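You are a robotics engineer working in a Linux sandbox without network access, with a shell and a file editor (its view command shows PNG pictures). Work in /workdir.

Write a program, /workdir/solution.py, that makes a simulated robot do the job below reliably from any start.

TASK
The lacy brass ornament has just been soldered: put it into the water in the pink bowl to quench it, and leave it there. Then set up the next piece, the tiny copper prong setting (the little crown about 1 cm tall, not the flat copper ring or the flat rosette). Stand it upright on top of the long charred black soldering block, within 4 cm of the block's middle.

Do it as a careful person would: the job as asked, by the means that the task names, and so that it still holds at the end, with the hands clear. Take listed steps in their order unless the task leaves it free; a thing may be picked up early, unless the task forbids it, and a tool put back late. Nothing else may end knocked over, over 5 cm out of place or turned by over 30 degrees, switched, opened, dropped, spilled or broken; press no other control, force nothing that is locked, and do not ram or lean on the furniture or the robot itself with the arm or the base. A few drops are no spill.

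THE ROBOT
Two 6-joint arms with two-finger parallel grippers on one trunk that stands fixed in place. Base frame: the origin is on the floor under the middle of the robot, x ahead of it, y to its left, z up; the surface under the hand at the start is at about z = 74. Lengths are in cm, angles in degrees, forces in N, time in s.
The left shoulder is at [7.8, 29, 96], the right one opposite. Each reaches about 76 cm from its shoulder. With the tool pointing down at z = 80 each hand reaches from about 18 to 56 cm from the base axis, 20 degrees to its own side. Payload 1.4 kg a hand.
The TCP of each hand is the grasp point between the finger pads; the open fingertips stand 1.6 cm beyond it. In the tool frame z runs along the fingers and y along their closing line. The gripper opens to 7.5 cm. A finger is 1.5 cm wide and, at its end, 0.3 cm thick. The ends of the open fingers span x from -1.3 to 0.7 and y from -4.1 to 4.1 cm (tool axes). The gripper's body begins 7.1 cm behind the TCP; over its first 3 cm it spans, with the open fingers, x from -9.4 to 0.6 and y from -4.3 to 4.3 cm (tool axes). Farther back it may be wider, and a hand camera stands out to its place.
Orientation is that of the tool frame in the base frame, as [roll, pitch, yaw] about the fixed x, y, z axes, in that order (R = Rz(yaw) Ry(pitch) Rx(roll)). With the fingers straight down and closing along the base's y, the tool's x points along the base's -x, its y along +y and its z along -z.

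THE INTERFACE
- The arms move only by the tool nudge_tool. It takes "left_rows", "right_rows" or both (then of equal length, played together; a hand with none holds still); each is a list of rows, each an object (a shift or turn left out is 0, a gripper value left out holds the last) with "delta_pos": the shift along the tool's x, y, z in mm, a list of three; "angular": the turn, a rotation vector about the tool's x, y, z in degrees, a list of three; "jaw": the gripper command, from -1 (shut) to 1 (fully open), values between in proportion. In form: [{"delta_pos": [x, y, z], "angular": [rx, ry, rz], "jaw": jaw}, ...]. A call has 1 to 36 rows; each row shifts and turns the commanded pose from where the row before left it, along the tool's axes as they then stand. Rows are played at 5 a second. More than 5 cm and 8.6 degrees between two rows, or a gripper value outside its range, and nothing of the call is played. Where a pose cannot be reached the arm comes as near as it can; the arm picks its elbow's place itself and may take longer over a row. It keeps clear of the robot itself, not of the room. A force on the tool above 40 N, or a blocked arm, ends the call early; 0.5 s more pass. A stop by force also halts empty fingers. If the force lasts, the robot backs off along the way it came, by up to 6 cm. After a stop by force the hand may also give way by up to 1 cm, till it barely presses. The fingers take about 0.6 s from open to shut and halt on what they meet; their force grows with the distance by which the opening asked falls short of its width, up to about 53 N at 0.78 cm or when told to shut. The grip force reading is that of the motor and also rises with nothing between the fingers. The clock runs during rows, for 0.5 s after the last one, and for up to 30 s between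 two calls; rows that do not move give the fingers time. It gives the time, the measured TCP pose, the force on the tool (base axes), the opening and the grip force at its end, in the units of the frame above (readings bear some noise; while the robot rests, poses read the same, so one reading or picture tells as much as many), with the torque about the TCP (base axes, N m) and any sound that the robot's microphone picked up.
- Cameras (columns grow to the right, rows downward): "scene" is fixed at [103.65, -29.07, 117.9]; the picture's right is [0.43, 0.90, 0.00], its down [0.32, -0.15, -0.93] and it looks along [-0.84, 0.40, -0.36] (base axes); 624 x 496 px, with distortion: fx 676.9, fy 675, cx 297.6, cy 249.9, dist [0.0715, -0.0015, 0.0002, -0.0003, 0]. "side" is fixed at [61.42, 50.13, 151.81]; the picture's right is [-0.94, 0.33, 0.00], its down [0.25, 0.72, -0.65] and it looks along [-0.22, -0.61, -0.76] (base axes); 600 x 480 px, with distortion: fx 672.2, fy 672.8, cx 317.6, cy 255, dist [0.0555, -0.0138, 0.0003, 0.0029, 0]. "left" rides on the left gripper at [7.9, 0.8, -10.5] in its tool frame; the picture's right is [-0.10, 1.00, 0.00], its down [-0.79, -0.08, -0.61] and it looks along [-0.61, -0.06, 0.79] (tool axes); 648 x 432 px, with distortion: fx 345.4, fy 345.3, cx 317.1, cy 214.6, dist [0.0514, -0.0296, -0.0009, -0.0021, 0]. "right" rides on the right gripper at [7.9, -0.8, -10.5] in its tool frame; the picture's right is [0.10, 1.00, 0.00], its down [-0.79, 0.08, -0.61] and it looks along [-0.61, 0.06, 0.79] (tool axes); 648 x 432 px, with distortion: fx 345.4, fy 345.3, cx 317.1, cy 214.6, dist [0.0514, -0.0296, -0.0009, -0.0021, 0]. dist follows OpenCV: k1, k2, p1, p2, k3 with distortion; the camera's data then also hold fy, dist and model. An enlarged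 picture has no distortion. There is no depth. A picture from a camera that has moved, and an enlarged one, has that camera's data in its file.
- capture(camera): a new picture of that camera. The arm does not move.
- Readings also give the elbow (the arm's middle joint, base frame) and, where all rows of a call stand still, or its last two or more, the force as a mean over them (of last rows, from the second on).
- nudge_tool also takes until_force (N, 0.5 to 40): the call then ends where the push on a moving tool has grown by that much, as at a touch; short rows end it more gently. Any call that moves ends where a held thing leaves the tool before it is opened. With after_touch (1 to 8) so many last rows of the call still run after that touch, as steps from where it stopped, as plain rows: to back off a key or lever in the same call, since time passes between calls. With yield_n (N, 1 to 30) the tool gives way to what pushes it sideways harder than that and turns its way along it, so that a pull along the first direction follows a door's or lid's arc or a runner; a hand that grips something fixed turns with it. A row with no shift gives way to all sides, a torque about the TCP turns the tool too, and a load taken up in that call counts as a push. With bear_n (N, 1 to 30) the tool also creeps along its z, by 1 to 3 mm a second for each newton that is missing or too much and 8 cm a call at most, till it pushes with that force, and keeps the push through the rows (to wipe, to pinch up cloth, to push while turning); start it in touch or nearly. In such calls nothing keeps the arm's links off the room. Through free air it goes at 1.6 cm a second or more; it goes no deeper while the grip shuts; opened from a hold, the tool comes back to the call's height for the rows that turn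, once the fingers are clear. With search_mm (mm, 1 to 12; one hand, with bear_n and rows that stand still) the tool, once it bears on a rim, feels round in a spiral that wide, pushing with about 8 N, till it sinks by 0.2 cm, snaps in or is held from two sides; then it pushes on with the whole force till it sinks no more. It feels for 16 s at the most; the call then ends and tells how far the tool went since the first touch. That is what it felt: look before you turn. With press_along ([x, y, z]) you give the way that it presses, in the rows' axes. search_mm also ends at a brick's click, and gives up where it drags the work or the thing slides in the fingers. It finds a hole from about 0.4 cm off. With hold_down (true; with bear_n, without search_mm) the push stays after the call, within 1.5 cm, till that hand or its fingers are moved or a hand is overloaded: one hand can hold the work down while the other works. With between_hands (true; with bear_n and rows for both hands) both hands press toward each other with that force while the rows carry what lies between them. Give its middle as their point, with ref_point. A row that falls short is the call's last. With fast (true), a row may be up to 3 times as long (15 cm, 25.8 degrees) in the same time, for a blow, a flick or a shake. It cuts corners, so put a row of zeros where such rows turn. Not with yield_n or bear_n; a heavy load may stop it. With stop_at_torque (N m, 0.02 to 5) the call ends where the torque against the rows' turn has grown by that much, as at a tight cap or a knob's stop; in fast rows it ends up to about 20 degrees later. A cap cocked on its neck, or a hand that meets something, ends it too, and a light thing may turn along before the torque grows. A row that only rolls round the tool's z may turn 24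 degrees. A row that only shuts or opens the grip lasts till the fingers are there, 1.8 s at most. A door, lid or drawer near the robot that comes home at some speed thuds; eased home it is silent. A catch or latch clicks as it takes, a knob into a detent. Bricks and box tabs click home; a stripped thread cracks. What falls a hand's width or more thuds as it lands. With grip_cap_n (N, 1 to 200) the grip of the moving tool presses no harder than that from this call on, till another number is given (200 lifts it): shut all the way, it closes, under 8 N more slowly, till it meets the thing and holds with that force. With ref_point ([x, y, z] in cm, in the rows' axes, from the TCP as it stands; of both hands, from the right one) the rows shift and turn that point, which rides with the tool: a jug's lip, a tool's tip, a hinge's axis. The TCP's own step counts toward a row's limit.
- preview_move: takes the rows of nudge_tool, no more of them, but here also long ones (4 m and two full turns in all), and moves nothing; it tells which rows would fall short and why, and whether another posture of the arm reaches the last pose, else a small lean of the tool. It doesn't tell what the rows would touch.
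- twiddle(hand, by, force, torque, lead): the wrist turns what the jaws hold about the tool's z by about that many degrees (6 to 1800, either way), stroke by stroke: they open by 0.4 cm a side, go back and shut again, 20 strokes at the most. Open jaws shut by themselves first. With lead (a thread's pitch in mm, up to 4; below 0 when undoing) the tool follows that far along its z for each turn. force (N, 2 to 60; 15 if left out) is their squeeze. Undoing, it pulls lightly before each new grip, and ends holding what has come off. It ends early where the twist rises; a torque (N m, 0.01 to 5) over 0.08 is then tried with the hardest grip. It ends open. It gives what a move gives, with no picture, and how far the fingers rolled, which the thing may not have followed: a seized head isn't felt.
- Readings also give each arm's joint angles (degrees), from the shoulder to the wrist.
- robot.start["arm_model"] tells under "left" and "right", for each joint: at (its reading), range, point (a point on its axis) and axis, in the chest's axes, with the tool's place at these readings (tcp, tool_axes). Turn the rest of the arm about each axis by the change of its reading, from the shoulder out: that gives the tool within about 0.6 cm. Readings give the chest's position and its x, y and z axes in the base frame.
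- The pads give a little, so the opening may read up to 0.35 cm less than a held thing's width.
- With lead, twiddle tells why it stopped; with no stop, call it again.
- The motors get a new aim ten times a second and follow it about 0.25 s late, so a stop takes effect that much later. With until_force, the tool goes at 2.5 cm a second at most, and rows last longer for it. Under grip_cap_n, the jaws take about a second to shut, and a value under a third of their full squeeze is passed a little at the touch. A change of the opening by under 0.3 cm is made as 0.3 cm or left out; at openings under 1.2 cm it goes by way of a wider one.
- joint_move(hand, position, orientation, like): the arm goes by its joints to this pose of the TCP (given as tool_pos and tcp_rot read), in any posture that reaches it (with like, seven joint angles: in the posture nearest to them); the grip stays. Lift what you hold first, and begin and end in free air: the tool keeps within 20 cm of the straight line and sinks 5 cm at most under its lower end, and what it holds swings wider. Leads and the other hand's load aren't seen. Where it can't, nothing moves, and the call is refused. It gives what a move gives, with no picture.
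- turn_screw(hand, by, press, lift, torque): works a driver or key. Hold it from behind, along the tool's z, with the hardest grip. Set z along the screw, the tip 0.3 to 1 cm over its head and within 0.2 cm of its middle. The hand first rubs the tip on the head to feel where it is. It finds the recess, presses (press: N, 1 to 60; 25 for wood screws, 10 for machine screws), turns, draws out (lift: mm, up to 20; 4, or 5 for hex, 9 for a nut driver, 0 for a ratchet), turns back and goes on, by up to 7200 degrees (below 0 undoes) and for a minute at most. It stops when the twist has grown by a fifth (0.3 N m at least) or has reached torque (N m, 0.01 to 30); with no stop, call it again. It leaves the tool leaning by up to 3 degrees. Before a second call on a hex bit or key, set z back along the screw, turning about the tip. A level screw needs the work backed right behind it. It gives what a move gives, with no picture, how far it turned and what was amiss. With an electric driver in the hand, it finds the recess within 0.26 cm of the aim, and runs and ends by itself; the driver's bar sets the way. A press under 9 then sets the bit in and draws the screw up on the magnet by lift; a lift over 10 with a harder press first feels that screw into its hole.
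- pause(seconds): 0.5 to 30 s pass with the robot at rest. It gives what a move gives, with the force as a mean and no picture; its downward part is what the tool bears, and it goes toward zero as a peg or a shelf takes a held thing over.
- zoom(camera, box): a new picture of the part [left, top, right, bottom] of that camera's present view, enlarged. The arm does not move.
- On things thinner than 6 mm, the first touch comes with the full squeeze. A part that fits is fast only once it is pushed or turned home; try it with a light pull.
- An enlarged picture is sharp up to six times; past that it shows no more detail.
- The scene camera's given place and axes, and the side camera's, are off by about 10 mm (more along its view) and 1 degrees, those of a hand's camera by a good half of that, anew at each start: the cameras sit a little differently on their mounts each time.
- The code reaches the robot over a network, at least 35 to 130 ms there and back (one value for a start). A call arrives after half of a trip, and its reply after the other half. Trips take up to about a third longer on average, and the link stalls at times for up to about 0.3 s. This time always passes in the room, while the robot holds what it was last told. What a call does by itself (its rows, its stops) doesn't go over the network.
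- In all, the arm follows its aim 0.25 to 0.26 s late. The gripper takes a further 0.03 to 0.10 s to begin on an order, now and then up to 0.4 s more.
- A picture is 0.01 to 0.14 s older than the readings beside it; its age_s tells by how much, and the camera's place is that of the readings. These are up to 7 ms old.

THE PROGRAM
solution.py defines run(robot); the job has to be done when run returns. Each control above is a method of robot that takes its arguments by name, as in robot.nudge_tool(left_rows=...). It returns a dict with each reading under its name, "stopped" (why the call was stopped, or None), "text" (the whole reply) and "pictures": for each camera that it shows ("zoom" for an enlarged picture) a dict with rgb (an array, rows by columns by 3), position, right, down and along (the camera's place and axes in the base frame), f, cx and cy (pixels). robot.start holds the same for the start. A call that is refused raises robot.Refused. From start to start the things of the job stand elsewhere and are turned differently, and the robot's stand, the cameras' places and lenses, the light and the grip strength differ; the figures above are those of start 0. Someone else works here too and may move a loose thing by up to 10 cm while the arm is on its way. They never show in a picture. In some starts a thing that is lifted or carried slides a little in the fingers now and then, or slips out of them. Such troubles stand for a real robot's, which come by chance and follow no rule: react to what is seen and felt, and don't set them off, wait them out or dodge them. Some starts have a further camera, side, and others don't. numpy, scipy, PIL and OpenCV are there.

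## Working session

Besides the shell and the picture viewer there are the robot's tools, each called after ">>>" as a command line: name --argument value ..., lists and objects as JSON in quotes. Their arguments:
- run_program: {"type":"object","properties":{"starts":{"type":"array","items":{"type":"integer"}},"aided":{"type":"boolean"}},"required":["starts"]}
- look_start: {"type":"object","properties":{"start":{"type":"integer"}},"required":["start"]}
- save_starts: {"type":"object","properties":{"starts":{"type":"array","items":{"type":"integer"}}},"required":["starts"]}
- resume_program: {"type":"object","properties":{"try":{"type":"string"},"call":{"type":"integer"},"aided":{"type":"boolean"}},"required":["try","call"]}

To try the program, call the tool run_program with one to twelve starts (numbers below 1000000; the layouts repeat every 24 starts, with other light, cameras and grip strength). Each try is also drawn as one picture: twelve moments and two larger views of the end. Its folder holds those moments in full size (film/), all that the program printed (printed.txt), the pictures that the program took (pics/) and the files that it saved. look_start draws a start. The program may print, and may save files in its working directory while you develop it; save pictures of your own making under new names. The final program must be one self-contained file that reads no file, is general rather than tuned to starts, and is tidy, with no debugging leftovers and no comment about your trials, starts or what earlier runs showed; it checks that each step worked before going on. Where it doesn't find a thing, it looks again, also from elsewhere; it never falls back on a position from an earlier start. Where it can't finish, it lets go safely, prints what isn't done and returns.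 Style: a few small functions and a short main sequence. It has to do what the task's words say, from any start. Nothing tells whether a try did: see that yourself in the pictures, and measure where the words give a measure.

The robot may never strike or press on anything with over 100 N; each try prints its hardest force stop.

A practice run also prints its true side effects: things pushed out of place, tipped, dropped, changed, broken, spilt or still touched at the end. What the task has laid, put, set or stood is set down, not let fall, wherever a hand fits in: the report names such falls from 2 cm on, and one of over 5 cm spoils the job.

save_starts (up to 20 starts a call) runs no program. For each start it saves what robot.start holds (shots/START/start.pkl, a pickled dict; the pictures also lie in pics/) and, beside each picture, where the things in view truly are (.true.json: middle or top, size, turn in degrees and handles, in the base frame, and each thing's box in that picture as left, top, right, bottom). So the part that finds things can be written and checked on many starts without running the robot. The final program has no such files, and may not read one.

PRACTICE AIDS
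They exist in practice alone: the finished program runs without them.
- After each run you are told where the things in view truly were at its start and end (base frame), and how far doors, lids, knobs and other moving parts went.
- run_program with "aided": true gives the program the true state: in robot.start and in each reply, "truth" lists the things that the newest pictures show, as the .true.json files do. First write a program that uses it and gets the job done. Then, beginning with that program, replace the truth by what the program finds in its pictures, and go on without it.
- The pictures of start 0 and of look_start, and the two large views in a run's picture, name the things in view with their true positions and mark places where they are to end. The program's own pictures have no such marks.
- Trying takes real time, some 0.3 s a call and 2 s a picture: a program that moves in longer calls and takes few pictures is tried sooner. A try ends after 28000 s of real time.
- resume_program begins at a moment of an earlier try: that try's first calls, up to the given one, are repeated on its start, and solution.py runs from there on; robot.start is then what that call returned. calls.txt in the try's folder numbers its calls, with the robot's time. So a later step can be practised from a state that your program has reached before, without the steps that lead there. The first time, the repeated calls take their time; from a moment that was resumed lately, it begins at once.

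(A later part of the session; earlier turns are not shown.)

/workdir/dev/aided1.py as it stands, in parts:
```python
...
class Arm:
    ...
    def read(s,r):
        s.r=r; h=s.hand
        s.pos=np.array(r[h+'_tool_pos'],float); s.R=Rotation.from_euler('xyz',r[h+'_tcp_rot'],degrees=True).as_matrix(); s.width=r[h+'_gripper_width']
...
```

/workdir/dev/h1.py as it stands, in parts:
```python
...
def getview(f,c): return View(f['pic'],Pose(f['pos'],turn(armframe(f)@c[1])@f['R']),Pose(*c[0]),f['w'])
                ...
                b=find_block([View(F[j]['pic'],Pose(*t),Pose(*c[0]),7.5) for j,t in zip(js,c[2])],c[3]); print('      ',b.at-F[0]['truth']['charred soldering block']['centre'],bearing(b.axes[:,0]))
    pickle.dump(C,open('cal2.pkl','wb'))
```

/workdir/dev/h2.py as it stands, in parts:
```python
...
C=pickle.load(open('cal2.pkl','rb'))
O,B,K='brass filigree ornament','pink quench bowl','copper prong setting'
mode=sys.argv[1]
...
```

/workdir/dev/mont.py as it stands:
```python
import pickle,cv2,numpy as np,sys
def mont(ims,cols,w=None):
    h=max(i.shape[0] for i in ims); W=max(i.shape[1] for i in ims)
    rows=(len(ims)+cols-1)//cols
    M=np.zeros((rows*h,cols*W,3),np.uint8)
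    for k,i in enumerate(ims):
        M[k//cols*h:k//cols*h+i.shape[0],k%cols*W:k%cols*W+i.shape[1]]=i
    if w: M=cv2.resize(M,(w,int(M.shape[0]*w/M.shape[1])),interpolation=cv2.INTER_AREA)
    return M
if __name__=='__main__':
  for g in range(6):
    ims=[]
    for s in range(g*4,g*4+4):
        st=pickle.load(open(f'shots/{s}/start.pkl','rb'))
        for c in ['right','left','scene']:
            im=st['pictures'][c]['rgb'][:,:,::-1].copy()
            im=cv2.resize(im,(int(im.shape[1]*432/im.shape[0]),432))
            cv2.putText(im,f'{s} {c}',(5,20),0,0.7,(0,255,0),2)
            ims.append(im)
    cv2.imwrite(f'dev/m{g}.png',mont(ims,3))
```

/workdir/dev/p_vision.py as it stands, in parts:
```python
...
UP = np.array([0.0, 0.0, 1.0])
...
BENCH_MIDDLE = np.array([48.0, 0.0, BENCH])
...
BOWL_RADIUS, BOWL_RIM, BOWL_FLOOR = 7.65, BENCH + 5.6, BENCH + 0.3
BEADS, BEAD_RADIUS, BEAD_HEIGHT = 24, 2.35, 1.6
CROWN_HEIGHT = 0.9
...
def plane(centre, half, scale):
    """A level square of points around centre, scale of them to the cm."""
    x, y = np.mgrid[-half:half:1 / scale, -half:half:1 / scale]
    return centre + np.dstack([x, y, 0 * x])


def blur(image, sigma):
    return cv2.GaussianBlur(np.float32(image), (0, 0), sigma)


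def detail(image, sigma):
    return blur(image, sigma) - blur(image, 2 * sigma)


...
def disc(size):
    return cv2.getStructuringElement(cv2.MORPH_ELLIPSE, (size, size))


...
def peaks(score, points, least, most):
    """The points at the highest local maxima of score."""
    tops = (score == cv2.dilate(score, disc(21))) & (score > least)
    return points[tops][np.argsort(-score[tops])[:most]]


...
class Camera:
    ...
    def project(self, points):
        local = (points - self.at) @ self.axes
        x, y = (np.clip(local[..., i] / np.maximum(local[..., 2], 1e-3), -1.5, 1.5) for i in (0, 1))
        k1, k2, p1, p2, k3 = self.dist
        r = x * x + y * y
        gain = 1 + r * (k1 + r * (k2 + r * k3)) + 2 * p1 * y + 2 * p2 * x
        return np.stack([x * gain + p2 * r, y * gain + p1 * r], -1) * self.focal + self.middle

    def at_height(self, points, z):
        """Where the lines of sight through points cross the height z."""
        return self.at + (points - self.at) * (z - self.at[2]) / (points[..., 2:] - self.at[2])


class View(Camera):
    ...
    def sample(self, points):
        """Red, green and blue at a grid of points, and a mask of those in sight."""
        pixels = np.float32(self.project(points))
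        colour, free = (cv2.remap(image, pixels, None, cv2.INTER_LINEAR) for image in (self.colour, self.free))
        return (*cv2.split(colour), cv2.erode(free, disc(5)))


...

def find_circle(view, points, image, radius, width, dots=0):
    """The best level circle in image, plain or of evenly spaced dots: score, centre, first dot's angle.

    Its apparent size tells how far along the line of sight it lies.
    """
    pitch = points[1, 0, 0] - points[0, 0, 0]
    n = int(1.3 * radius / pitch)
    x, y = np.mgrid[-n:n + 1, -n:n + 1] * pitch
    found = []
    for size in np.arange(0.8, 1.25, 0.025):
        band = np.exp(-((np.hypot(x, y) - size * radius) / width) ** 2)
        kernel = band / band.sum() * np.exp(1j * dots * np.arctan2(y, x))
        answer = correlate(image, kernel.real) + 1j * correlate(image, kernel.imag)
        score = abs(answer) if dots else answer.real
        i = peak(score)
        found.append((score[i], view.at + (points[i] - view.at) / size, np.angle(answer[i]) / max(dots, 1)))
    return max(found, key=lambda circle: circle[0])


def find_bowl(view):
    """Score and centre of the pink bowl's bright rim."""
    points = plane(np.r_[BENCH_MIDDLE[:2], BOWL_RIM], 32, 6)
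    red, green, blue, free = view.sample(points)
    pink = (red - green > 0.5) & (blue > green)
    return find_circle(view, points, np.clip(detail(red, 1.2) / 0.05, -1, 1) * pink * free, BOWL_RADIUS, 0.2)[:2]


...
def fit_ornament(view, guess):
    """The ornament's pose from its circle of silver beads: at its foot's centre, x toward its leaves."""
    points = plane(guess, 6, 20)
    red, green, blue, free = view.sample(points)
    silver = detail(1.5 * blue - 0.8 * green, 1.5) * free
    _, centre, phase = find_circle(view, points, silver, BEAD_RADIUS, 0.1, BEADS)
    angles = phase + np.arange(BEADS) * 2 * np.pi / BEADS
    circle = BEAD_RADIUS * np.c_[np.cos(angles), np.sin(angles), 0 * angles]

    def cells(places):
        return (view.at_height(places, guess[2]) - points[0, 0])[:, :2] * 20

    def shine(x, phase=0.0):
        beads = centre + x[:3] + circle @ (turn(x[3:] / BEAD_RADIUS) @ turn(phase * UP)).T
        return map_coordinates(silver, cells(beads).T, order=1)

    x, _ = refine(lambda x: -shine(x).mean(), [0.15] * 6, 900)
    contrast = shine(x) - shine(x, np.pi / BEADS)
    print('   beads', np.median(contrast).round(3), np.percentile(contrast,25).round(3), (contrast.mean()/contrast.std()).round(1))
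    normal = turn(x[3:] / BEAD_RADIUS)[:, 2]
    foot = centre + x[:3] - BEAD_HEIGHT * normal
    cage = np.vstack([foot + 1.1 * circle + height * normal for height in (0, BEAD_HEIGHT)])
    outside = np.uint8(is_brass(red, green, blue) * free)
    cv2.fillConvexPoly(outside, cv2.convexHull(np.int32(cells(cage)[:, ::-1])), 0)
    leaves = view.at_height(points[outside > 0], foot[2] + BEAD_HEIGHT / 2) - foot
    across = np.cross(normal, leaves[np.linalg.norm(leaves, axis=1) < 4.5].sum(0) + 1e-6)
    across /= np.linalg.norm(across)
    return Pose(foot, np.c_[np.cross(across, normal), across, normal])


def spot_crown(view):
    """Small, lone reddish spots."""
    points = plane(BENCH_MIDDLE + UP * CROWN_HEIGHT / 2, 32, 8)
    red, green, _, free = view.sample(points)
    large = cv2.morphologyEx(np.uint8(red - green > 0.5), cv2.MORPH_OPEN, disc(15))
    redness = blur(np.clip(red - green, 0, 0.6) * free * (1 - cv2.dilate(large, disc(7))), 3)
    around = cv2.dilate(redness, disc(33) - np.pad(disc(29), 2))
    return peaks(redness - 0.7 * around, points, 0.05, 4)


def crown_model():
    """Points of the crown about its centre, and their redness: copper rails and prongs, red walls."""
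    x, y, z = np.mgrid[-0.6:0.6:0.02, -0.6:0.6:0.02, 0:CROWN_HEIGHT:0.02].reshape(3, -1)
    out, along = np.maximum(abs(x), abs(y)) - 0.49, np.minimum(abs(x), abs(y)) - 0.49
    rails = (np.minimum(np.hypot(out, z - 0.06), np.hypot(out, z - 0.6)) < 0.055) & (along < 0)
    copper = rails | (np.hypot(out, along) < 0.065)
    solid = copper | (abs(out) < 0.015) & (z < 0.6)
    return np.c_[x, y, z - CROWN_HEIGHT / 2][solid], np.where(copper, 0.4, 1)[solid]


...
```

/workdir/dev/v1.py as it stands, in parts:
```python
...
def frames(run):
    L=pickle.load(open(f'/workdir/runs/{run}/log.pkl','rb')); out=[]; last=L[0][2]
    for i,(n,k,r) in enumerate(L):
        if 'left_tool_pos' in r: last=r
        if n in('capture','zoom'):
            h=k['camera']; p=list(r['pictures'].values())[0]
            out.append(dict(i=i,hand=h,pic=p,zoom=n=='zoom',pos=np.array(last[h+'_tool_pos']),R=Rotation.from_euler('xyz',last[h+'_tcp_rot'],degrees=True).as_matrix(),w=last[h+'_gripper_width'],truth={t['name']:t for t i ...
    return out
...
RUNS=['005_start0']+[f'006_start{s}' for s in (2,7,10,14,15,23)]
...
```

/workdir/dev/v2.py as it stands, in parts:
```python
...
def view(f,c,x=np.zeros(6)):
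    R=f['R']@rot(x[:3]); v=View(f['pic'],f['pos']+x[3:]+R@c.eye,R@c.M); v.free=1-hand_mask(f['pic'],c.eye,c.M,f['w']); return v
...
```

```bash
cd /workdir/dev && python3 h2.py orn "(4,5,6,7,8,11,19,39)" | tr '\n' ' ' | sed 's/00[56]_/\n&/g'; echo; python3 h2.py crown "(0,1,2,3,20,21,23,25,38,39)"| tr '\n' ' ' | sed 's/00[56]_/\n&/g'; echo; python3 h2.py fito "(5,8,11,14,18,19)" | paste - - | cut -c1-170 | head -5
```

```text
005_start0    4 [0.4, 10.9]    5 [0.7, 32.4, 35.7]    6 [0.8, 30.1]    7 [0.3, 9.9, 31.8]    8 [1.2, 11.8]    11 [1.2, 7.9, 10.2]    19 [26.2, 43.7]    39 [19.7, 25.5] 
006_start2    4 [10.2, 3.0]    5 [1.7, 9.6, 32.4]    6 [1.9, 30.0, 6.1]    7 [1.4, 9.1]    8 [2.4, 10.7, 22.5]    11 [2.8, 7.3, 10.5]    19 [2.6, 24.0, 41.3]    39 [] 
006_start7    4 [0.8, 11.0]    5 [1.7, 29.8]    6 [33.3, 38.5]    7 [1.0, 7.6]    8 [1.9, 7.2, 10.1]    11 [1.8, 9.6, 7.6]    19 [34.9]    39 [47.1, 37.8, 43.3] 
006_start10    4 [0.3, 11.4]    5 [0.6, 32.6]    6 [30.8, 35.9]    7 [0.4, 32.2, 30.3]    8 [0.0, 11.7]    11 [0.3, 9.9]    19 [32.7, 36.7]    39 [0.3, 35.7, 30.3] 
006_start14    4 [0.2, 11.7]    5 [0.3, 33.0, 25.6]    6 [0.6, 28.5]    7 [0.3, 11.0, 27.3]    8 [0.4, 34.6, 19.4]    11 [0.2, 8.7, 15.0]    19 [26.5, 36.0]    39 [19.8, 28.3, 42.4] 
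006_start15    4 [0.5, 11.1, 32.6]    5 [0.4, 34.6, 36.4]    6 [31.0, 27.2]    7 [0.3, 34.5]    8 [0.1, 31.0, 11.0]    11 [0.1, 21.1, 8.2]    19 [37.6]    39 [0.7, 7.8, 31.4] 
006_start23    4 [0.1, 28.5, 11.5]    5 [1.8, 36.4, 29.9]    6 [41.1, 29.8, 33.4]    7 [0.2, 33.3]    8 [0.2, 30.7]    11 [0.4]    19 [45.0, 35.9]    39 [36.4, 47.2, 43.6] 

005_start0    0 1.0 [31.6, 22.9, 33.9, 25.1];   1 1.0 [22.6, 0.4, 24.9, 34.2];   2 1.0 [22.2, 24.9, 10.7, 0.2];   3 1.0 [25.1, 22.8, 0.6, 10.7];   20 1.0 [12.5, 22.1, 24.7, 0.5];   21 1.0 [14.9, 0.5, 9.5];   23 1.0 [21.6, 0.1, 14.7, 42.5];   25 0.65625 [15.0, 50.2, 0.4, 9.6];   38 1.0 [0.4, 9.0];   39 1.0 [22.5, 19.4, 0.2, 31.8];
006_start2    0 1.0 [23.1, 27.9, 1.4, 33.5];   1 1.0 [13.2, 9.1, 22.9, 22.0];   2 1.0 [11.1, 21.7, 1.3, 24.1];   3 1.0 [11.2, 27.4, 1.5, 33.4];   20 1.0 [34.2, 21.3, 1.2, 37.5];   21 1.0 [22.5, 37.2, 0.9, 31.8];   23 1.0 [46.7, 30.7, 0.3, 30.3];   25 0.6875 [43.4, 0.7, 38.6, 33.3];   38 0.0 [];   39 0.0 [];
006_start7    0 0.0 [28.0, 23.3, 13.3, 19.0];   1 1.0 [17.8, 24.5, 27.5, 1.9];   2 1.0 [28.7, 18.0, 25.0, 2.5];   3 1.0 [36.1, 26.8, 23.3, 1.4];   20 1.0 [18.8, 24.5, 27.7, 1.9];   21 1.0 [4.9, 5.4, 16.5, 15.1];   23 1.0 [1.5, 6.5, 11.4, 13.7];   25 1.0 [1.3, 6.5, 11.0];   38 0.0 [6.5];   39 0.671875 [27.1, 23.6, 13.4, 15.0];
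006_start10    0 1.0 [33.7, 31.2, 0.2, 25.1];   1 1.0 [18.7, 33.5, 30.6, 0.1];   2 1.0 [33.5, 18.2, 18.0, 30.1];   3 1.0 [33.5, 0.3, 30.6, 17.9];   20 0.546875 [33.3, 30.1, 40.8, 18.7];   21 1.0 [0.5];   23 1.0 [0.4];   25 1.0 [0.2];   38 0.0 [28.9, 20.7];   39 1.0 [39.2, 0.4, 35.4, 47.4];
006_start14    0 1.0 [0.4, 40.6, 34.0, 45.1];   1 0.40625 [24.3, 29.5, 21.8, 1.0];   2 1.0 [22.9, 1.5, 38.1, 35.2];   3 0.0 [21.9, 32.7, 37.3, 40.5];   20 1.0 [1.0, 34.7, 37.5, 47.3];   21 1.0 [0.7];   23 1.0 [0.7];   25 1.0 [0.7];   38 0.0 [26.7, 15.9];   39 0.609375 [35.2, 41.1, 37.9, 0.6];
006_start15    0 1.0 [33.8, 1.4, 31.5, 41.7];   1 0.328125 [33.7, 1.3, 30.9, 18.6];   2 1.0 [33.2, 19.3, 17.1, 1.4];   3 0.0 [33.3, 31.4, 18.8, 17.1];   20 1.0 [33.5, 18.5, 18.5, 30.7];   21 1.0 [3.2];   23 1.0 [0.2];   25 1.0 [0.3, 25.5];   38 1.0 [1.0, 7.0, 6.5];   39 1.0 [22.2, 21.7, 17.5, 17.9];
006_start23    0 0.0 [12.3, 26.5, 23.8, 21.4];   1 1.0 [13.3, 34.0, 24.4, 26.9];   2 1.0 [27.1, 12.3, 34.2, 24.5];   3 1.0 [33.5, 26.4, 24.1, 1.0];   20 0.0 [34.0, 13.2, 24.3, 26.7];   21 1.0 [18.7, 1.5, 10.6];   23 1.0 [1.6, 11.7];   25 1.0 [11.9, 1.7];   38 1.0 [1.1, 10.4, 5.2];   39 1.0 [22.5, 32.1, 21.4, 19.0];
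005_start0	   beads 0.26 0.222 4.3
   5 [-0.07  1.25 -0.65] -5 [ 0.1  -0.56]	   beads 0.337 0.274 4.1
   8 [-0.42  1.22 -0.62] -7 [ 0.43 -0.28]	   beads 0.411 0.381 6.8
   11 [-0.38  1.26 -0.65] -4 [ 0.4  -0.45]	   beads 0.296 0.124 1.5
   14 [-0.32  1.21 -0.59] -6 [ 1.04 -0.25]	   beads 0.088 0.051 1.9
```

```bash
cd /workdir/dev && cat > h3.py <<'EOF'
from h1 import *
C=pickle.load(open('cal2.pkl','rb')); K='copper prong setting'; ims=[]
for run in RUNS:
    F=frames(run)
    for j in (1,2,3,20,21,39):
        f=F[j]; v=getview(f,C[run,f['hand']]); t=f['truth'].get(K)
        for n,p in enumerate(spot_crown(v)[:3]):
            u=np.float32(v.project(plane(p,4,11))); im=np.ascontiguousarray(cv2.remap(f['pic']['rgb'],u,None,1)[:,:,::-1])
            ok=t and np.linalg.norm((v.at_height(p,t['centre'][2])-t['centre'])[:2])<3.3
            cv2.putText(im,str(n),(2,14),0,.5,(0,255,0) if ok else (0,0,255),2); ims.append(im)
cv2.imwrite('a.png',mont(ims,18))
EOF
python3 h3.py
```

```text
(no output)
```

View /workdir/dev/a.png

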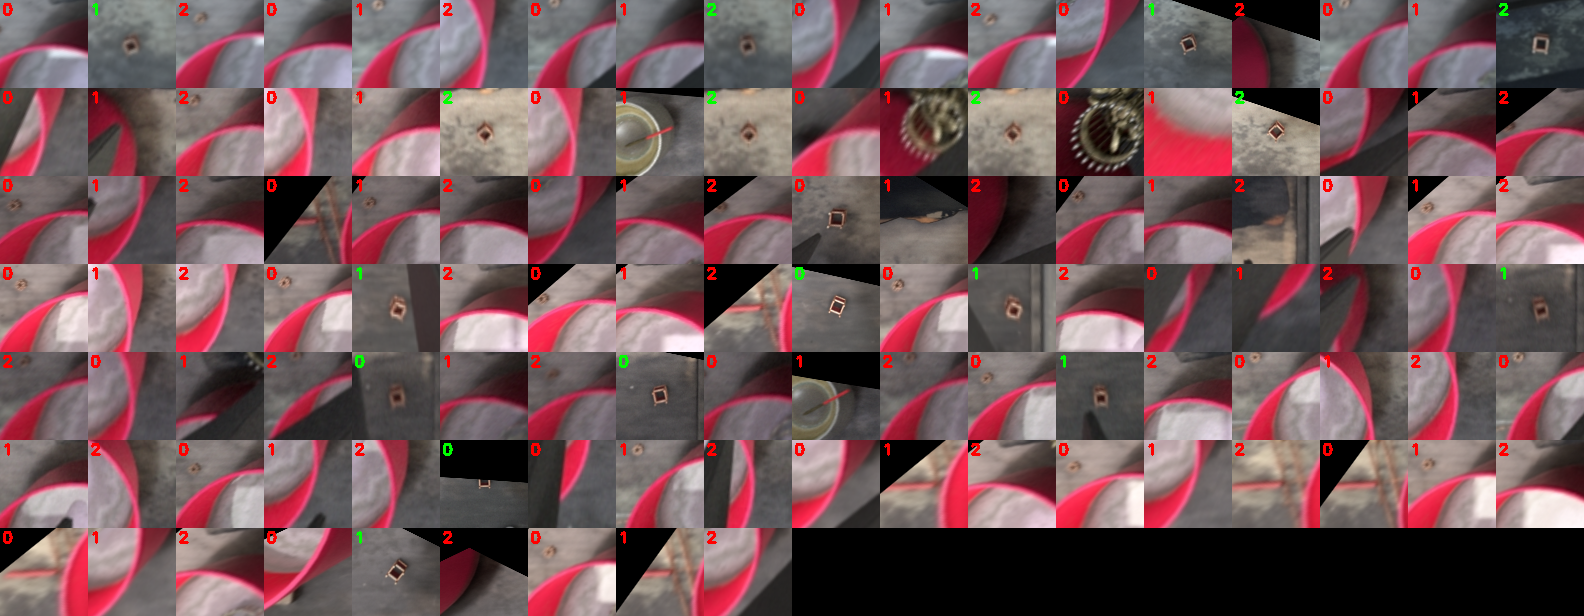

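```bash
cd /workdir/dev && python3 - <<'EOF'
s=open('p_vision.py').read()
a=s.index("def spot_crown"); b=s.index("def crown_model")
s=s[:a]+'''def spot_crown(view):
    """Small, lone reddish spots away from the bowl's pink."""
    points = plane(BENCH_MIDDLE + UP * CROWN_HEIGHT / 2, 32, 8)
    red, green, blue, free = view.sample(points)
    _, labels, sizes, _ = cv2.connectedComponentsWithStats(np.uint8(is_pink(red, green, blue)))
    bowl = cv2.dilate(np.uint8((labels > 0) & (sizes[labels, cv2.CC_STAT_AREA] > 150)), disc(9))
    redness = blur(np.clip(red - green, -0.1, 0.6) * free * (1 - bowl), 3)
    return peaks(redness - cv2.dilate(redness, disc(33) - np.pad(disc(29), 2)), points, 0.04, 3)


'''+s[b:]
s=s.replace('''    pink = (red - green > 0.5) & (blue > green)
    return find_circle(view, points, np.clip(detail(red, 1.2) / 0.05, -1, 1) * pink * free, BOWL_RADIUS, 0.2)[:2]''','''    rim = np.clip(detail(red, 1.2) / 0.05, -1, 1) * is_pink(red, green, blue) * free
    return find_circle(view, points, rim, BOWL_RADIUS, 0.25)[:2]''')
s=s.replace("def find_bowl(view):","def is_pink(red, green, blue):\n    return (red - green > 0.4) & (blue > green)\n\n\ndef find_bowl(view):")
s=s.replace("radius, width, dots=0):","radius, width, sizes=(1,), dots=0):").replace("for size in np.arange(0.8, 1.25, 0.025):","for size in sizes:").replace("BEAD_RADIUS, 0.1, BEADS)","BEAD_RADIUS, 0.1, np.arange(0.75, 1.25, 0.025), BEADS)")
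open('p_vision.py','w').write(s)
EOF
python3 h2.py crown "(0,1,2,3,20,21,23,25,38,39)"| tr '\n' ' ' | sed 's/00[56]_/\n&/g'; python3 h3.py; echo;  python3 h2.py fito "(5,8,11,14,18,19,4)" | tr '\n' ' ' | sed 's/00[56]_/\n&/g; s/beads/\n  /g' | cut -c1-100 | awk 'NR%1==0' | paste - - | cut -c1-200
```

```text
005_start0    0 1.0 [31.6, 0.6, 33.9];   1 1.0 [0.5, 16.9, 15.5];   2 1.0 [0.3, 16.6, 34.1];   3 1.0 [0.6, 15.8, 27.4];   20 1.0 [0.5, 15.4, 27.2];   21 1.0 [0.5];   23 1.0 [0.1, 14.7];   25 0.65625 [0.4, 9.6, 13.1];   38 1.0 [0.4, 9.0];   39 1.0 [0.2, 13.7, 7.4];
006_start2    0 1.0 [27.8, 1.4, 14.2];   1 1.0 [1.3, 14.1, 25.6];   2 1.0 [1.3, 28.7, 14.1];   3 1.0 [27.5, 1.5, 14.6];   20 1.0 [21.2, 1.2, 28.2];   21 1.0 [22.5, 0.9, 34.8];   23 1.0 [0.3, 30.6];   25 0.6875 [0.7, 38.6, 33.2];   38 0.0 [];   39 0.0 [];
006_start7    0 0.0 [13.3, 19.0, 6.4];   1 1.0 [1.9, 20.4, 12.9];   2 1.0 [2.5, 21.0, 31.5];   3 1.0 [36.1, 1.4, 19.1];   20 1.0 [1.9, 12.9, 6.5];   21 1.0 [5.0, 5.3, 16.4];   23 1.0 [1.5, 6.4];   25 1.0 [1.3, 6.5];   38 0.0 [6.5];   39 0.671875 [13.4, 29.5, 23.7];
006_start10    0 1.0 [0.2, 25.1, 18.9];   1 1.0 [0.1, 41.0, 18.8];   2 1.0 [0.1, 30.8, 24.9];   3 1.0 [0.3, 19.1, 36.4];   20 0.546875 [40.8, 0.1, 16.9];   21 1.0 [0.5];   23 1.0 [0.4];   25 1.0 [0.2];   38 0.0 [20.7];   39 1.0 [0.4, 47.4, 30.6];
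006_start14    0 1.0 [0.4, 40.6, 13.2];   1 0.40625 [1.0, 29.2, 13.0];   2 1.0 [1.5, 29.4, 52.9];   3 0.0 [40.5, 13.1, 39.3];   20 1.0 [1.0, 13.0, 39.7];   21 1.0 [0.7];   23 1.0 [0.7];   25 1.0 [0.7];   38 0.0 [26.7];   39 0.609375 [41.0, 0.6, 12.9];
006_start15    0 1.0 [1.5, 25.4, 19.4];   1 0.328125 [1.3, 25.4, 41.4];   2 1.0 [1.4, 53.8, 25.0];   3 0.0 [20.9, 25.0, 19.4];   20 1.0 [1.5, 25.0, 17.5];   21 1.0 [3.2];   23 1.0 [0.2];   25 1.0 [0.3, 25.5];   38 1.0 [1.0, 6.5, 6.9];   39 1.0 [0.9, 19.1, 17.3];
006_start23    0 0.0 [21.3, 17.8, 14.6];   1 1.0 [34.1, 1.2, 20.9];   2 1.0 [1.5, 34.2, 18.4];   3 1.0 [33.5, 1.0, 21.2];   20 0.0 [34.2, 20.9, 29.3];   21 1.0 [1.5, 10.4];   23 1.0 [1.6, 10.6];   25 1.0 [1.7, 10.7];   38 1.0 [1.1, 5.2, 9.9];   39 1.0 [32.1, 0.5, 12.5];
	005_start0    
   0.26 0.222 4.3    5 [-0.07  1.25 -0.65] -5 [ 0.1  -0.56]    	   0.337 0.274 4.1    8 [-0.42  1.22 -0.62] -7 [ 0.43 -0.28]    
   0.411 0.381 6.8    11 [-0.38  1.26 -0.65] -4 [ 0.4  -0.45]    	   0.296 0.124 1.5    14 [-0.32  1.21 -0.59] -6 [ 1.04 -0.25]    
   0.088 0.051 1.9    18 [ 0.77  0.8  -0.49] -159 [-0.71 -0.91]    	   0.032 0.013 1.2    19 [ 0.53  0.77 -0.44] -159 [-0.6  -0.02]    
   0.182 0.136 3.3    4 [-0.24  0.93 -0.87] -6 [0.07 0.23] 	006_start2    
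   0.21 0.152 2.4    5 [-0.5   2.17 -0.24] -5 [-0.75 -0.02]    	   0.352 0.297 3.4    8 [-0.33  2.24 -0.17] -7 [-0.39 -0.7 ]    
   0.45 0.348 4.3    11 [-0.36  2.3  -0.34] -7 [-0.42 -1.82]    	   0.193 0.057 1.2    14 [-0.27  2.92 -0.89] -9 [-3.49 -0.02]    
   0.281 0.236 1.8    18 [1.72 2.03 1.15] 0 [-0.96 -1.78]    	   0.134 0.116 2.9    19 [-1.14  1.29 -1.32] 1 [1.58 0.73]    
   0.087 0.0 1.0    4 [-1.17  1.66 -0.18] 136 [ 1.45 -0.88] 	006_start7    
   0.321 0.222 1.8    5 [-0.15  1.66 -0.4 ] 6 [ 0.07 -0.72]    	   0.326 0.264 3.9    8 [-0.42  1.82 -0.5 ] -6 [-0.11 -0.23]    
   0.421 0.344 6.8    11 [-0.46  1.86 -0.67] -3 [-0.33 -0.51]    	   0.229 0.054 1.4    14 [-0.54  1.81 -0.64] -7 [ 0.49 -0.05]    
   0.059 0.044 1.8    18 [ 0.6   0.94 -0.59] -22 [ 0.09 -0.77]    	   0.03 0.011 0.9    19 [-0.7   0.66 -1.15] -155 [ 1.3  -0.48]    
   0.262 0.212 3.6    4 [-0.55  1.33 -0.79] -4 [ 0.59 -0.3 ] 	006_start10    
   0.32 0.22 2.0    5 [ 0.16  0.72 -0.93] 7 [ 0.36 -0.19]    	   0.346 0.281 5.4    8 [ 0.03  0.31 -0.7 ] -6 [-0.89  0.63]    
   0.406 0.379 7.8    11 [-0.14  0.54 -0.76] -6 [-0.36  0.37]    	   0.316 0.0 1.4    14 [-0.05  0.54 -0.72] -7 [-0.43  0.17]    
   0.01 0.0 0.7    18 [ 2.84  5.36 -5.  ] 146 [  0.98 -13.77]    	   0.0 0.0 0.6    19 [ 0.3   0.74 -0.92] 143 [ 0.87 -2.52]    
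   0.227 0.168 3.6    4 [-0.1   0.38 -0.87] -6 [0.35 0.13] 	006_start14    
   0.261 0.214 3.2    5 [ 0.16 -1.06 -0.92] 1 [-0.1   0.17]    	   0.36 0.28 4.4    8 [ 0.32 -0.74 -0.78] 2 [-0.69 -0.3 ]    
   0.375 0.338 6.1    11 [ 0.23 -0.68 -0.81] 1 [-0.5  -0.68]    	   0.318 0.0 1.3    14 [ 0.26 -0.66 -0.76] 91 [ 0.5  -0.85]    
   0.109 0.051 1.5    18 [-0.48 -0.5  -0.74] 24 [-0.72  0.03]    	   0.049 0.011 1.3    19 [-0.63 -0.63 -0.73] 24 [-0.14  0.48]    
   0.199 0.163 4.2    4 [-0.1  -0.83 -0.86] 2 [-0.17 -0.7 ] 	006_start15    
   0.356 0.246 2.1    5 [-0.01  0.8  -1.15] 7 [ 1.47 -0.61]    	   0.376 0.306 4.6    8 [ 0.09  0.5  -0.79] -7 [-0.37 -0.23]    
   0.421 0.364 6.4    11 [ 0.01  0.53 -0.86] -5 [-0.31 -0.82]    	   0.093 -0.0 0.7    14 [0.32 0.89 0.59] -101 [-6.7  -9.43]    
   0.274 0.24 4.2    18 [ 0.11  0.4  -1.19] -7 [-0.07 -0.01]    	   0.0 0.0 0.6    19 [ 0.29  0.44 -0.9 ] 136 [ 0.4  -0.52]    
   0.303 0.245 4.3    4 [-0.06  0.69 -0.86] -6 [ 0.65 -0.12] 	006_start23    
   0.0 0.0 0.8    5 [-0.67  0.34 -0.93] -7 [-0.94 -4.29]    	   0.379 0.319 3.5    8 [-0.86 -0.07 -0.7 ] -6 [-0.35 -0.14]    
   0.489 0.45 5.2    11 [-0.94  0.08 -0.75] -12 [-0.26 -0.13]    	   0.25 0.0 1.3    14 [-0.94  0.04 -0.79] -8 [-1.27  2.81]    
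   0.061 0.025 1.0    18 [-1.13 -0.29 -0.43] 22 [1.15 1.72]    	   0.057 0.003 0.9    19 [-0.89  0.07 -0.49] 22 [0.27 0.07]    
   0.261 0.139 2.6    4 [-0.82 -0.35 -0.9 ] -10 [0.95 0.51] 	
```

View /workdir/dev/a.png

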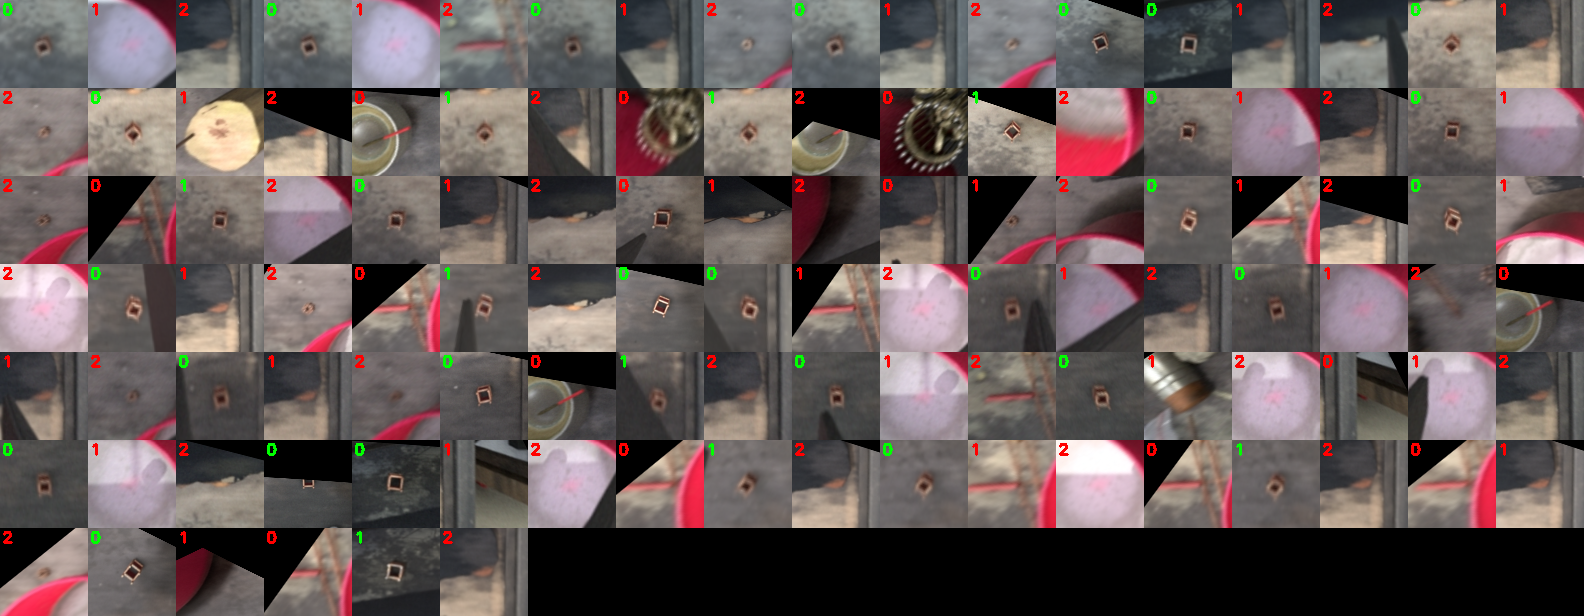

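```bash
cd /workdir && for r in 006_start7 006_start23; do grep -E "^(lower|down|in |hover|carry|lift|touch)" runs/$r/out.txt | cut -c1-100 | awk '{$1=$1};1' | head -60; echo; done | cut -c1-95; python3 - <<'EOF'
import pickle
L=pickle.load(open('/workdir/runs/005_start0/log.pkl','rb'))
print(L[5][2]['text']); print(L[0][2]['arm_model']['left'])
EOF
```

```text
hover r pos [35.41 -9.48 88.04] lag [ 0.01 -0.18 -0.26] F [4.2, 2.6, -0.7] w 7.5 0.0
hover r pos [35.56 -9.22 84.84] lag [0.16 0.08 0.54] F [0.0, -0.7, 2.2] w 7.5 0.0
hover r pos [35.45 -9.13 82.12] lag [0.05 0.17 0.32] F [2.1, 1.2, 1.4] w 7.5 0.0
down r pos [35.41 -9.16 81.44] lag [0.03 0.22 0.44] F [-0.2, -0.4, 1.8] w 7.5 0.1
down r pos [35.35 -9.23 80.6 ] lag [-0.02 0.22 0.4 ] F [-0.2, -0.4, 1.0] w 7.5 0.1
down r pos [35.46 -9.24 79.83] lag [0.06 0.25 0.43] F [-1.7, -1.1, 1.6] w 7.5 0.1
down r pos [35.5 -9.2 79.42] lag [0.13 0.32 0.55] F [0.5, -0.6, 2.2] w 7.5 0.0
lift r pos [35.29 -9.45 83.79] lag [-0.19 -0.17 -0.8 ] F [2.4, 2.1, -2.9] w 4.63 13.3
carry r pos [ 48.63 -13.04 84.66] lag [-0.18 0.03 0.07] F [-3.2, -1.2, -1.5] w 4.63 13.8
in r pos [ 49.02 -12.95 78.21] lag [0.21 0.12 0.61] F [-6.5, -2.2, 1.6] w 4.63 13.8
lower r pos [ 48.95 -13.02 77.65] lag [0.24 0.12 0.45] F [1.7, 1.5, 1.5] w 4.63 14.1
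lower r pos [ 48.86 -13.02 77.36] lag [0.22 0.14 0.56] F [-1.2, 0.9, 1.0] w 4.63 13.4
lower r pos [ 48.94 -13.06 77.11] lag [0.32 0.13 0.71] F [0.5, 0.1, 0.7] w 4.63 13.4
lower r pos [ 48.88 -13.06 76.58] lag [0.32 0.14 0.58] F [1.1, 1.1, 2.0] w 4.63 13.8
lower r pos [ 48.83 -13.05 76.18] lag [0.31 0.15 0.58] F [-7.2, -2.8, 3.0] w 4.63 13.2
lower r pos [ 48.9 -13.06 76.1 ] lag [0.38 0.15 0.9 ] F [1.6, 0.2, 4.5] w 4.63 13.7
hover l pos [49.93 4.35 84.35] lag [0.65 0.24 0.74] F [-11.3, 7.9, -0.5] w 3.16 0.1
hover l pos [49.45 4.49 79.49] lag [ 0.17 0.38 -0.12] F [5.9, -3.8, 0.7] w 3.16 0.1
hover l pos [49.83 4.22 77.79] lag [0.55 0.11 0.68] F [4.1, -1.8, 1.9] w 3.16 0.0
lower l pos [49.14 4.38 76.71] lag [ 0.14 0.33 -0. ] F [13.5, -7.6, 0.4] w 3.15 0.1
lower l pos [49.31 4.19 76.81] lag [0.24 0.27 0.5 ] F [-1.3, 1.4, 1.2] w 3.16 0.0
touch z err 1.1977364698214785
lift l pos [49.14 4.15 82.9 ] lag [-0.07 0.11 -0.05] F [-7.8, 5.5, -1.3] w 0.0 19.5
carry l pos [33.25 1.94 82.48] lag [-0.03 0.24 -0.47] F [7.3, -5.4, -1.0] w 0.0 19.9
lower l pos [33.39 1.71 79.75] lag [ 0.23 -0.04 0.44] F [1.3, -0.1, 1.3] w 0.0 19.7
lower l pos [33.31 1.61 79.44] lag [ 0.21 -0.14 0.53] F [0.8, 0.1, 2.1] w 0.0 19.7
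lower l pos [33.33 1.62 79.39] lag [ 0.25 -0.17 0.88] F [2.4, -2.0, 4.7] w 0.0 19.7
touch z err 0.37773646982147113

hover r pos [35.15 -8.99 88.76] lag [-0.06 0.16 0.46] F [-1.0, 0.2, 1.9] w 7.49 0.0
hover r pos [35.14 -8.87 84.84] lag [-0.07 0.28 0.54] F [-0.3, 0.1, 2.6] w 7.49 0.0
hover r pos [35.21 -9.01 82.15] lag [0. 0.14 0.35] F [1.0, 0.9, 2.1] w 7.49 0.1
down r pos [35.29 -9.04 81.44] lag [0.08 0.18 0.44] F [2.0, 1.3, 2.3] w 7.49 0.0
down r pos [35.33 -9.09 80.6 ] lag [0.17 0.19 0.4 ] F [0.2, -0.1, 1.3] w 7.49 0.1
down r pos [35.36 -9.04 79.85] lag [0.26 0.27 0.45] F [-0.3, 0.0, 1.2] w 7.49 0.0
down r pos [35.27 -9.08 79.37] lag [0.24 0.29 0.52] F [-1.9, -0.6, 2.0] w 7.49 0.1
lift r pos [34.87 -9.3 84.1 ] lag [-0.33 -0.16 -0.66] F [-0.3, -1.6, -3.8] w 4.75 14.0
carry r pos [ 48.64 -12.95 84.94] lag [-0.17 0.12 0.18] F [-13.3, -4.0, 0.0] w 4.75 13.8
in r pos [ 48.97 -12.8 78.27] lag [0.16 0.27 0.67] F [-4.8, -1.9, 2.3] w 4.75 13.9
lower r pos [ 48.91 -12.89 77.67] lag [0.17 0.32 0.47] F [4.7, 3.3, -0.1] w 4.75 14.1
lower r pos [ 48.89 -12.88 77.36] lag [0.2 0.42 0.56] F [0.2, 0.1, 1.4] w 4.75 14.2
lower r pos [ 48.9 -13.01 76.94] lag [0.25 0.39 0.54] F [6.1, 2.8, -0.1] w 4.75 14.0
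lower r pos [ 48.67 -13.19 76.42] lag [0.06 0.24 0.42] F [-2.4, -0.9, 1.5] w 4.75 13.7
lower r pos [ 48.73 -13.14 76.28] lag [0.05 0.23 0.68] F [-6.6, -1.7, 1.3] w 4.75 13.8
lower r pos [ 48.74 -13.12 76.25] lag [0.02 0.22 1.05] F [-5.4, -2.5, 3.3] w 4.75 14.1
hover l pos [57.18 1.96 84.06] lag [0.22 0.27 0.55] F [-14.0, 8.2, -0.7] w 3.17 0.0
hover l pos [57.19 1.87 80.39] lag [0.23 0.18 0.88] F [2.9, -1.7, 2.0] w 3.17 0.0
hover l pos [57.16 1.86 77.85] lag [0.2 0.17 0.84] F [4.2, -2.2, -0.1] w 3.17 0.1
lower l pos [57.09 1.78 77.43] lag [0.24 0.18 0.82] F [0.6, 0.6, 2.0] w 3.17 0.0
lower l pos [56.95 1.68 76.91] lag [0.16 0.13 0.7 ] F [0.6, 0.0, 0.8] w 3.17 0.2
lower l pos [57.05 1.65 76.43] lag [0.26 0.09 0.62] F [5.7, -2.7, 0.3] w 3.17 0.0
lower l pos [57.04 1.64 76.4 ] lag [0.3 0.06 0.99] F [1.9, 0.3, 2.9] w 3.17 0.0
touch z err 0.8933895388685471
lift l pos [56.9 1.76 81.41] lag [-0.1 0.18 -1. ] F [-0.4, 0.4, -1.9] w 1.08 26.3
carry l pos [33.07 2.06 82.07] lag [ 0.04 0.17 -0.34] F [6.8, -5.6, -1.7] w 1.08 27.4
lower l pos [33.15 1.8 79.63] lag [ 0.17 -0.15 0.42] F [0.3, 1.3, 2.8] w 1.08 27.1
lower l pos [33.14 1.79 79.61] lag [ 0.21 -0.21 0.8 ] F [1.2, -0.6, 5.5] w 1.08 27.6
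touch z err 0.7033895388685352

clock: 4.7
left_tool_pos: [37.69, 14.03, 97.28]
left_tcp_rot: [-179.8, 11.6, 170.4]
left_ft_force: [-3.9, 2.5, -1.0]
left_wrist_torque: [-0.01, 0.06, 0.03]
left_gripper_width: 7.5
left_finger_force: 0.0
left_joint angles: [26.2, 17.0, 0.0, 85.7, 66.1, 93.1, 16.3]
left_elbow: [14.7, 25.71, 121.21]
right_tool_pos: [28.3, -33.92, 99.1]
right_tcp_rot: [-179.7, 0.3, 179.8]
right_ft_force: [5.3, 0.6, 2.3]
right_wrist_torque: [-0.08, -0.01, -0.05]
right_gripper_width: 7.5
right_finger_force: 0.0
right_joint angles: [-8.2, -0.8, 0.0, 102.9, 77.6, 90.3, -8.0]
right_elbow: [7.6, -30.2, 122.4]
right joints allow a turn about the tool's z of: [130.0, -110.0]
chest position: [0.01, 0.01, 96.0]
chest axes: [[1.0, 0.0, 0.0], [0.0, 1.0, 0.0], [0.0, 0.0, 1.0]]
{'at': [28.78, 11.45, 0.0, 90.13, 78.35, 90.43, 28.6], 'range': [[-148.0, 173.0], [-88.0, 118.0], [0.0, 0.0], [2.0, 175.0], [-88.0, 88.0], [2.0, 178.0], [-118.0, 118.0]], 'point': [[6.0, 30.0, -4.09], [7.75, 29.03, 0.0], [7.75, 29.03, 0.0], [12.34, 26.51, 25.87], [34.44, 14.38, 26.84], [37.91, 12.47, 19.44], [34.46, 14.39, 15.91]], 'axis': [[0.0, 0.0, -1.0], [0.4815, 0.8765, 0.0], [0.0, 0.0, 0.0], [0.4815, 0.8765, 0.0], [0.4815, 0.8765, 0.0], [0.8765, -0.4815, 0.0013], [-0.0048, -0.0059, 1.0]], 'slides': [False, False, False, False, False, False, False], 'tcp': [30.13, 14.49, 2.79], 'tool_axes': [[-1.0, 0.0031, -0.0048], [0.0031, 1.0, 0.0059], [0.0048, 0.0059, -1.0]]}
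```

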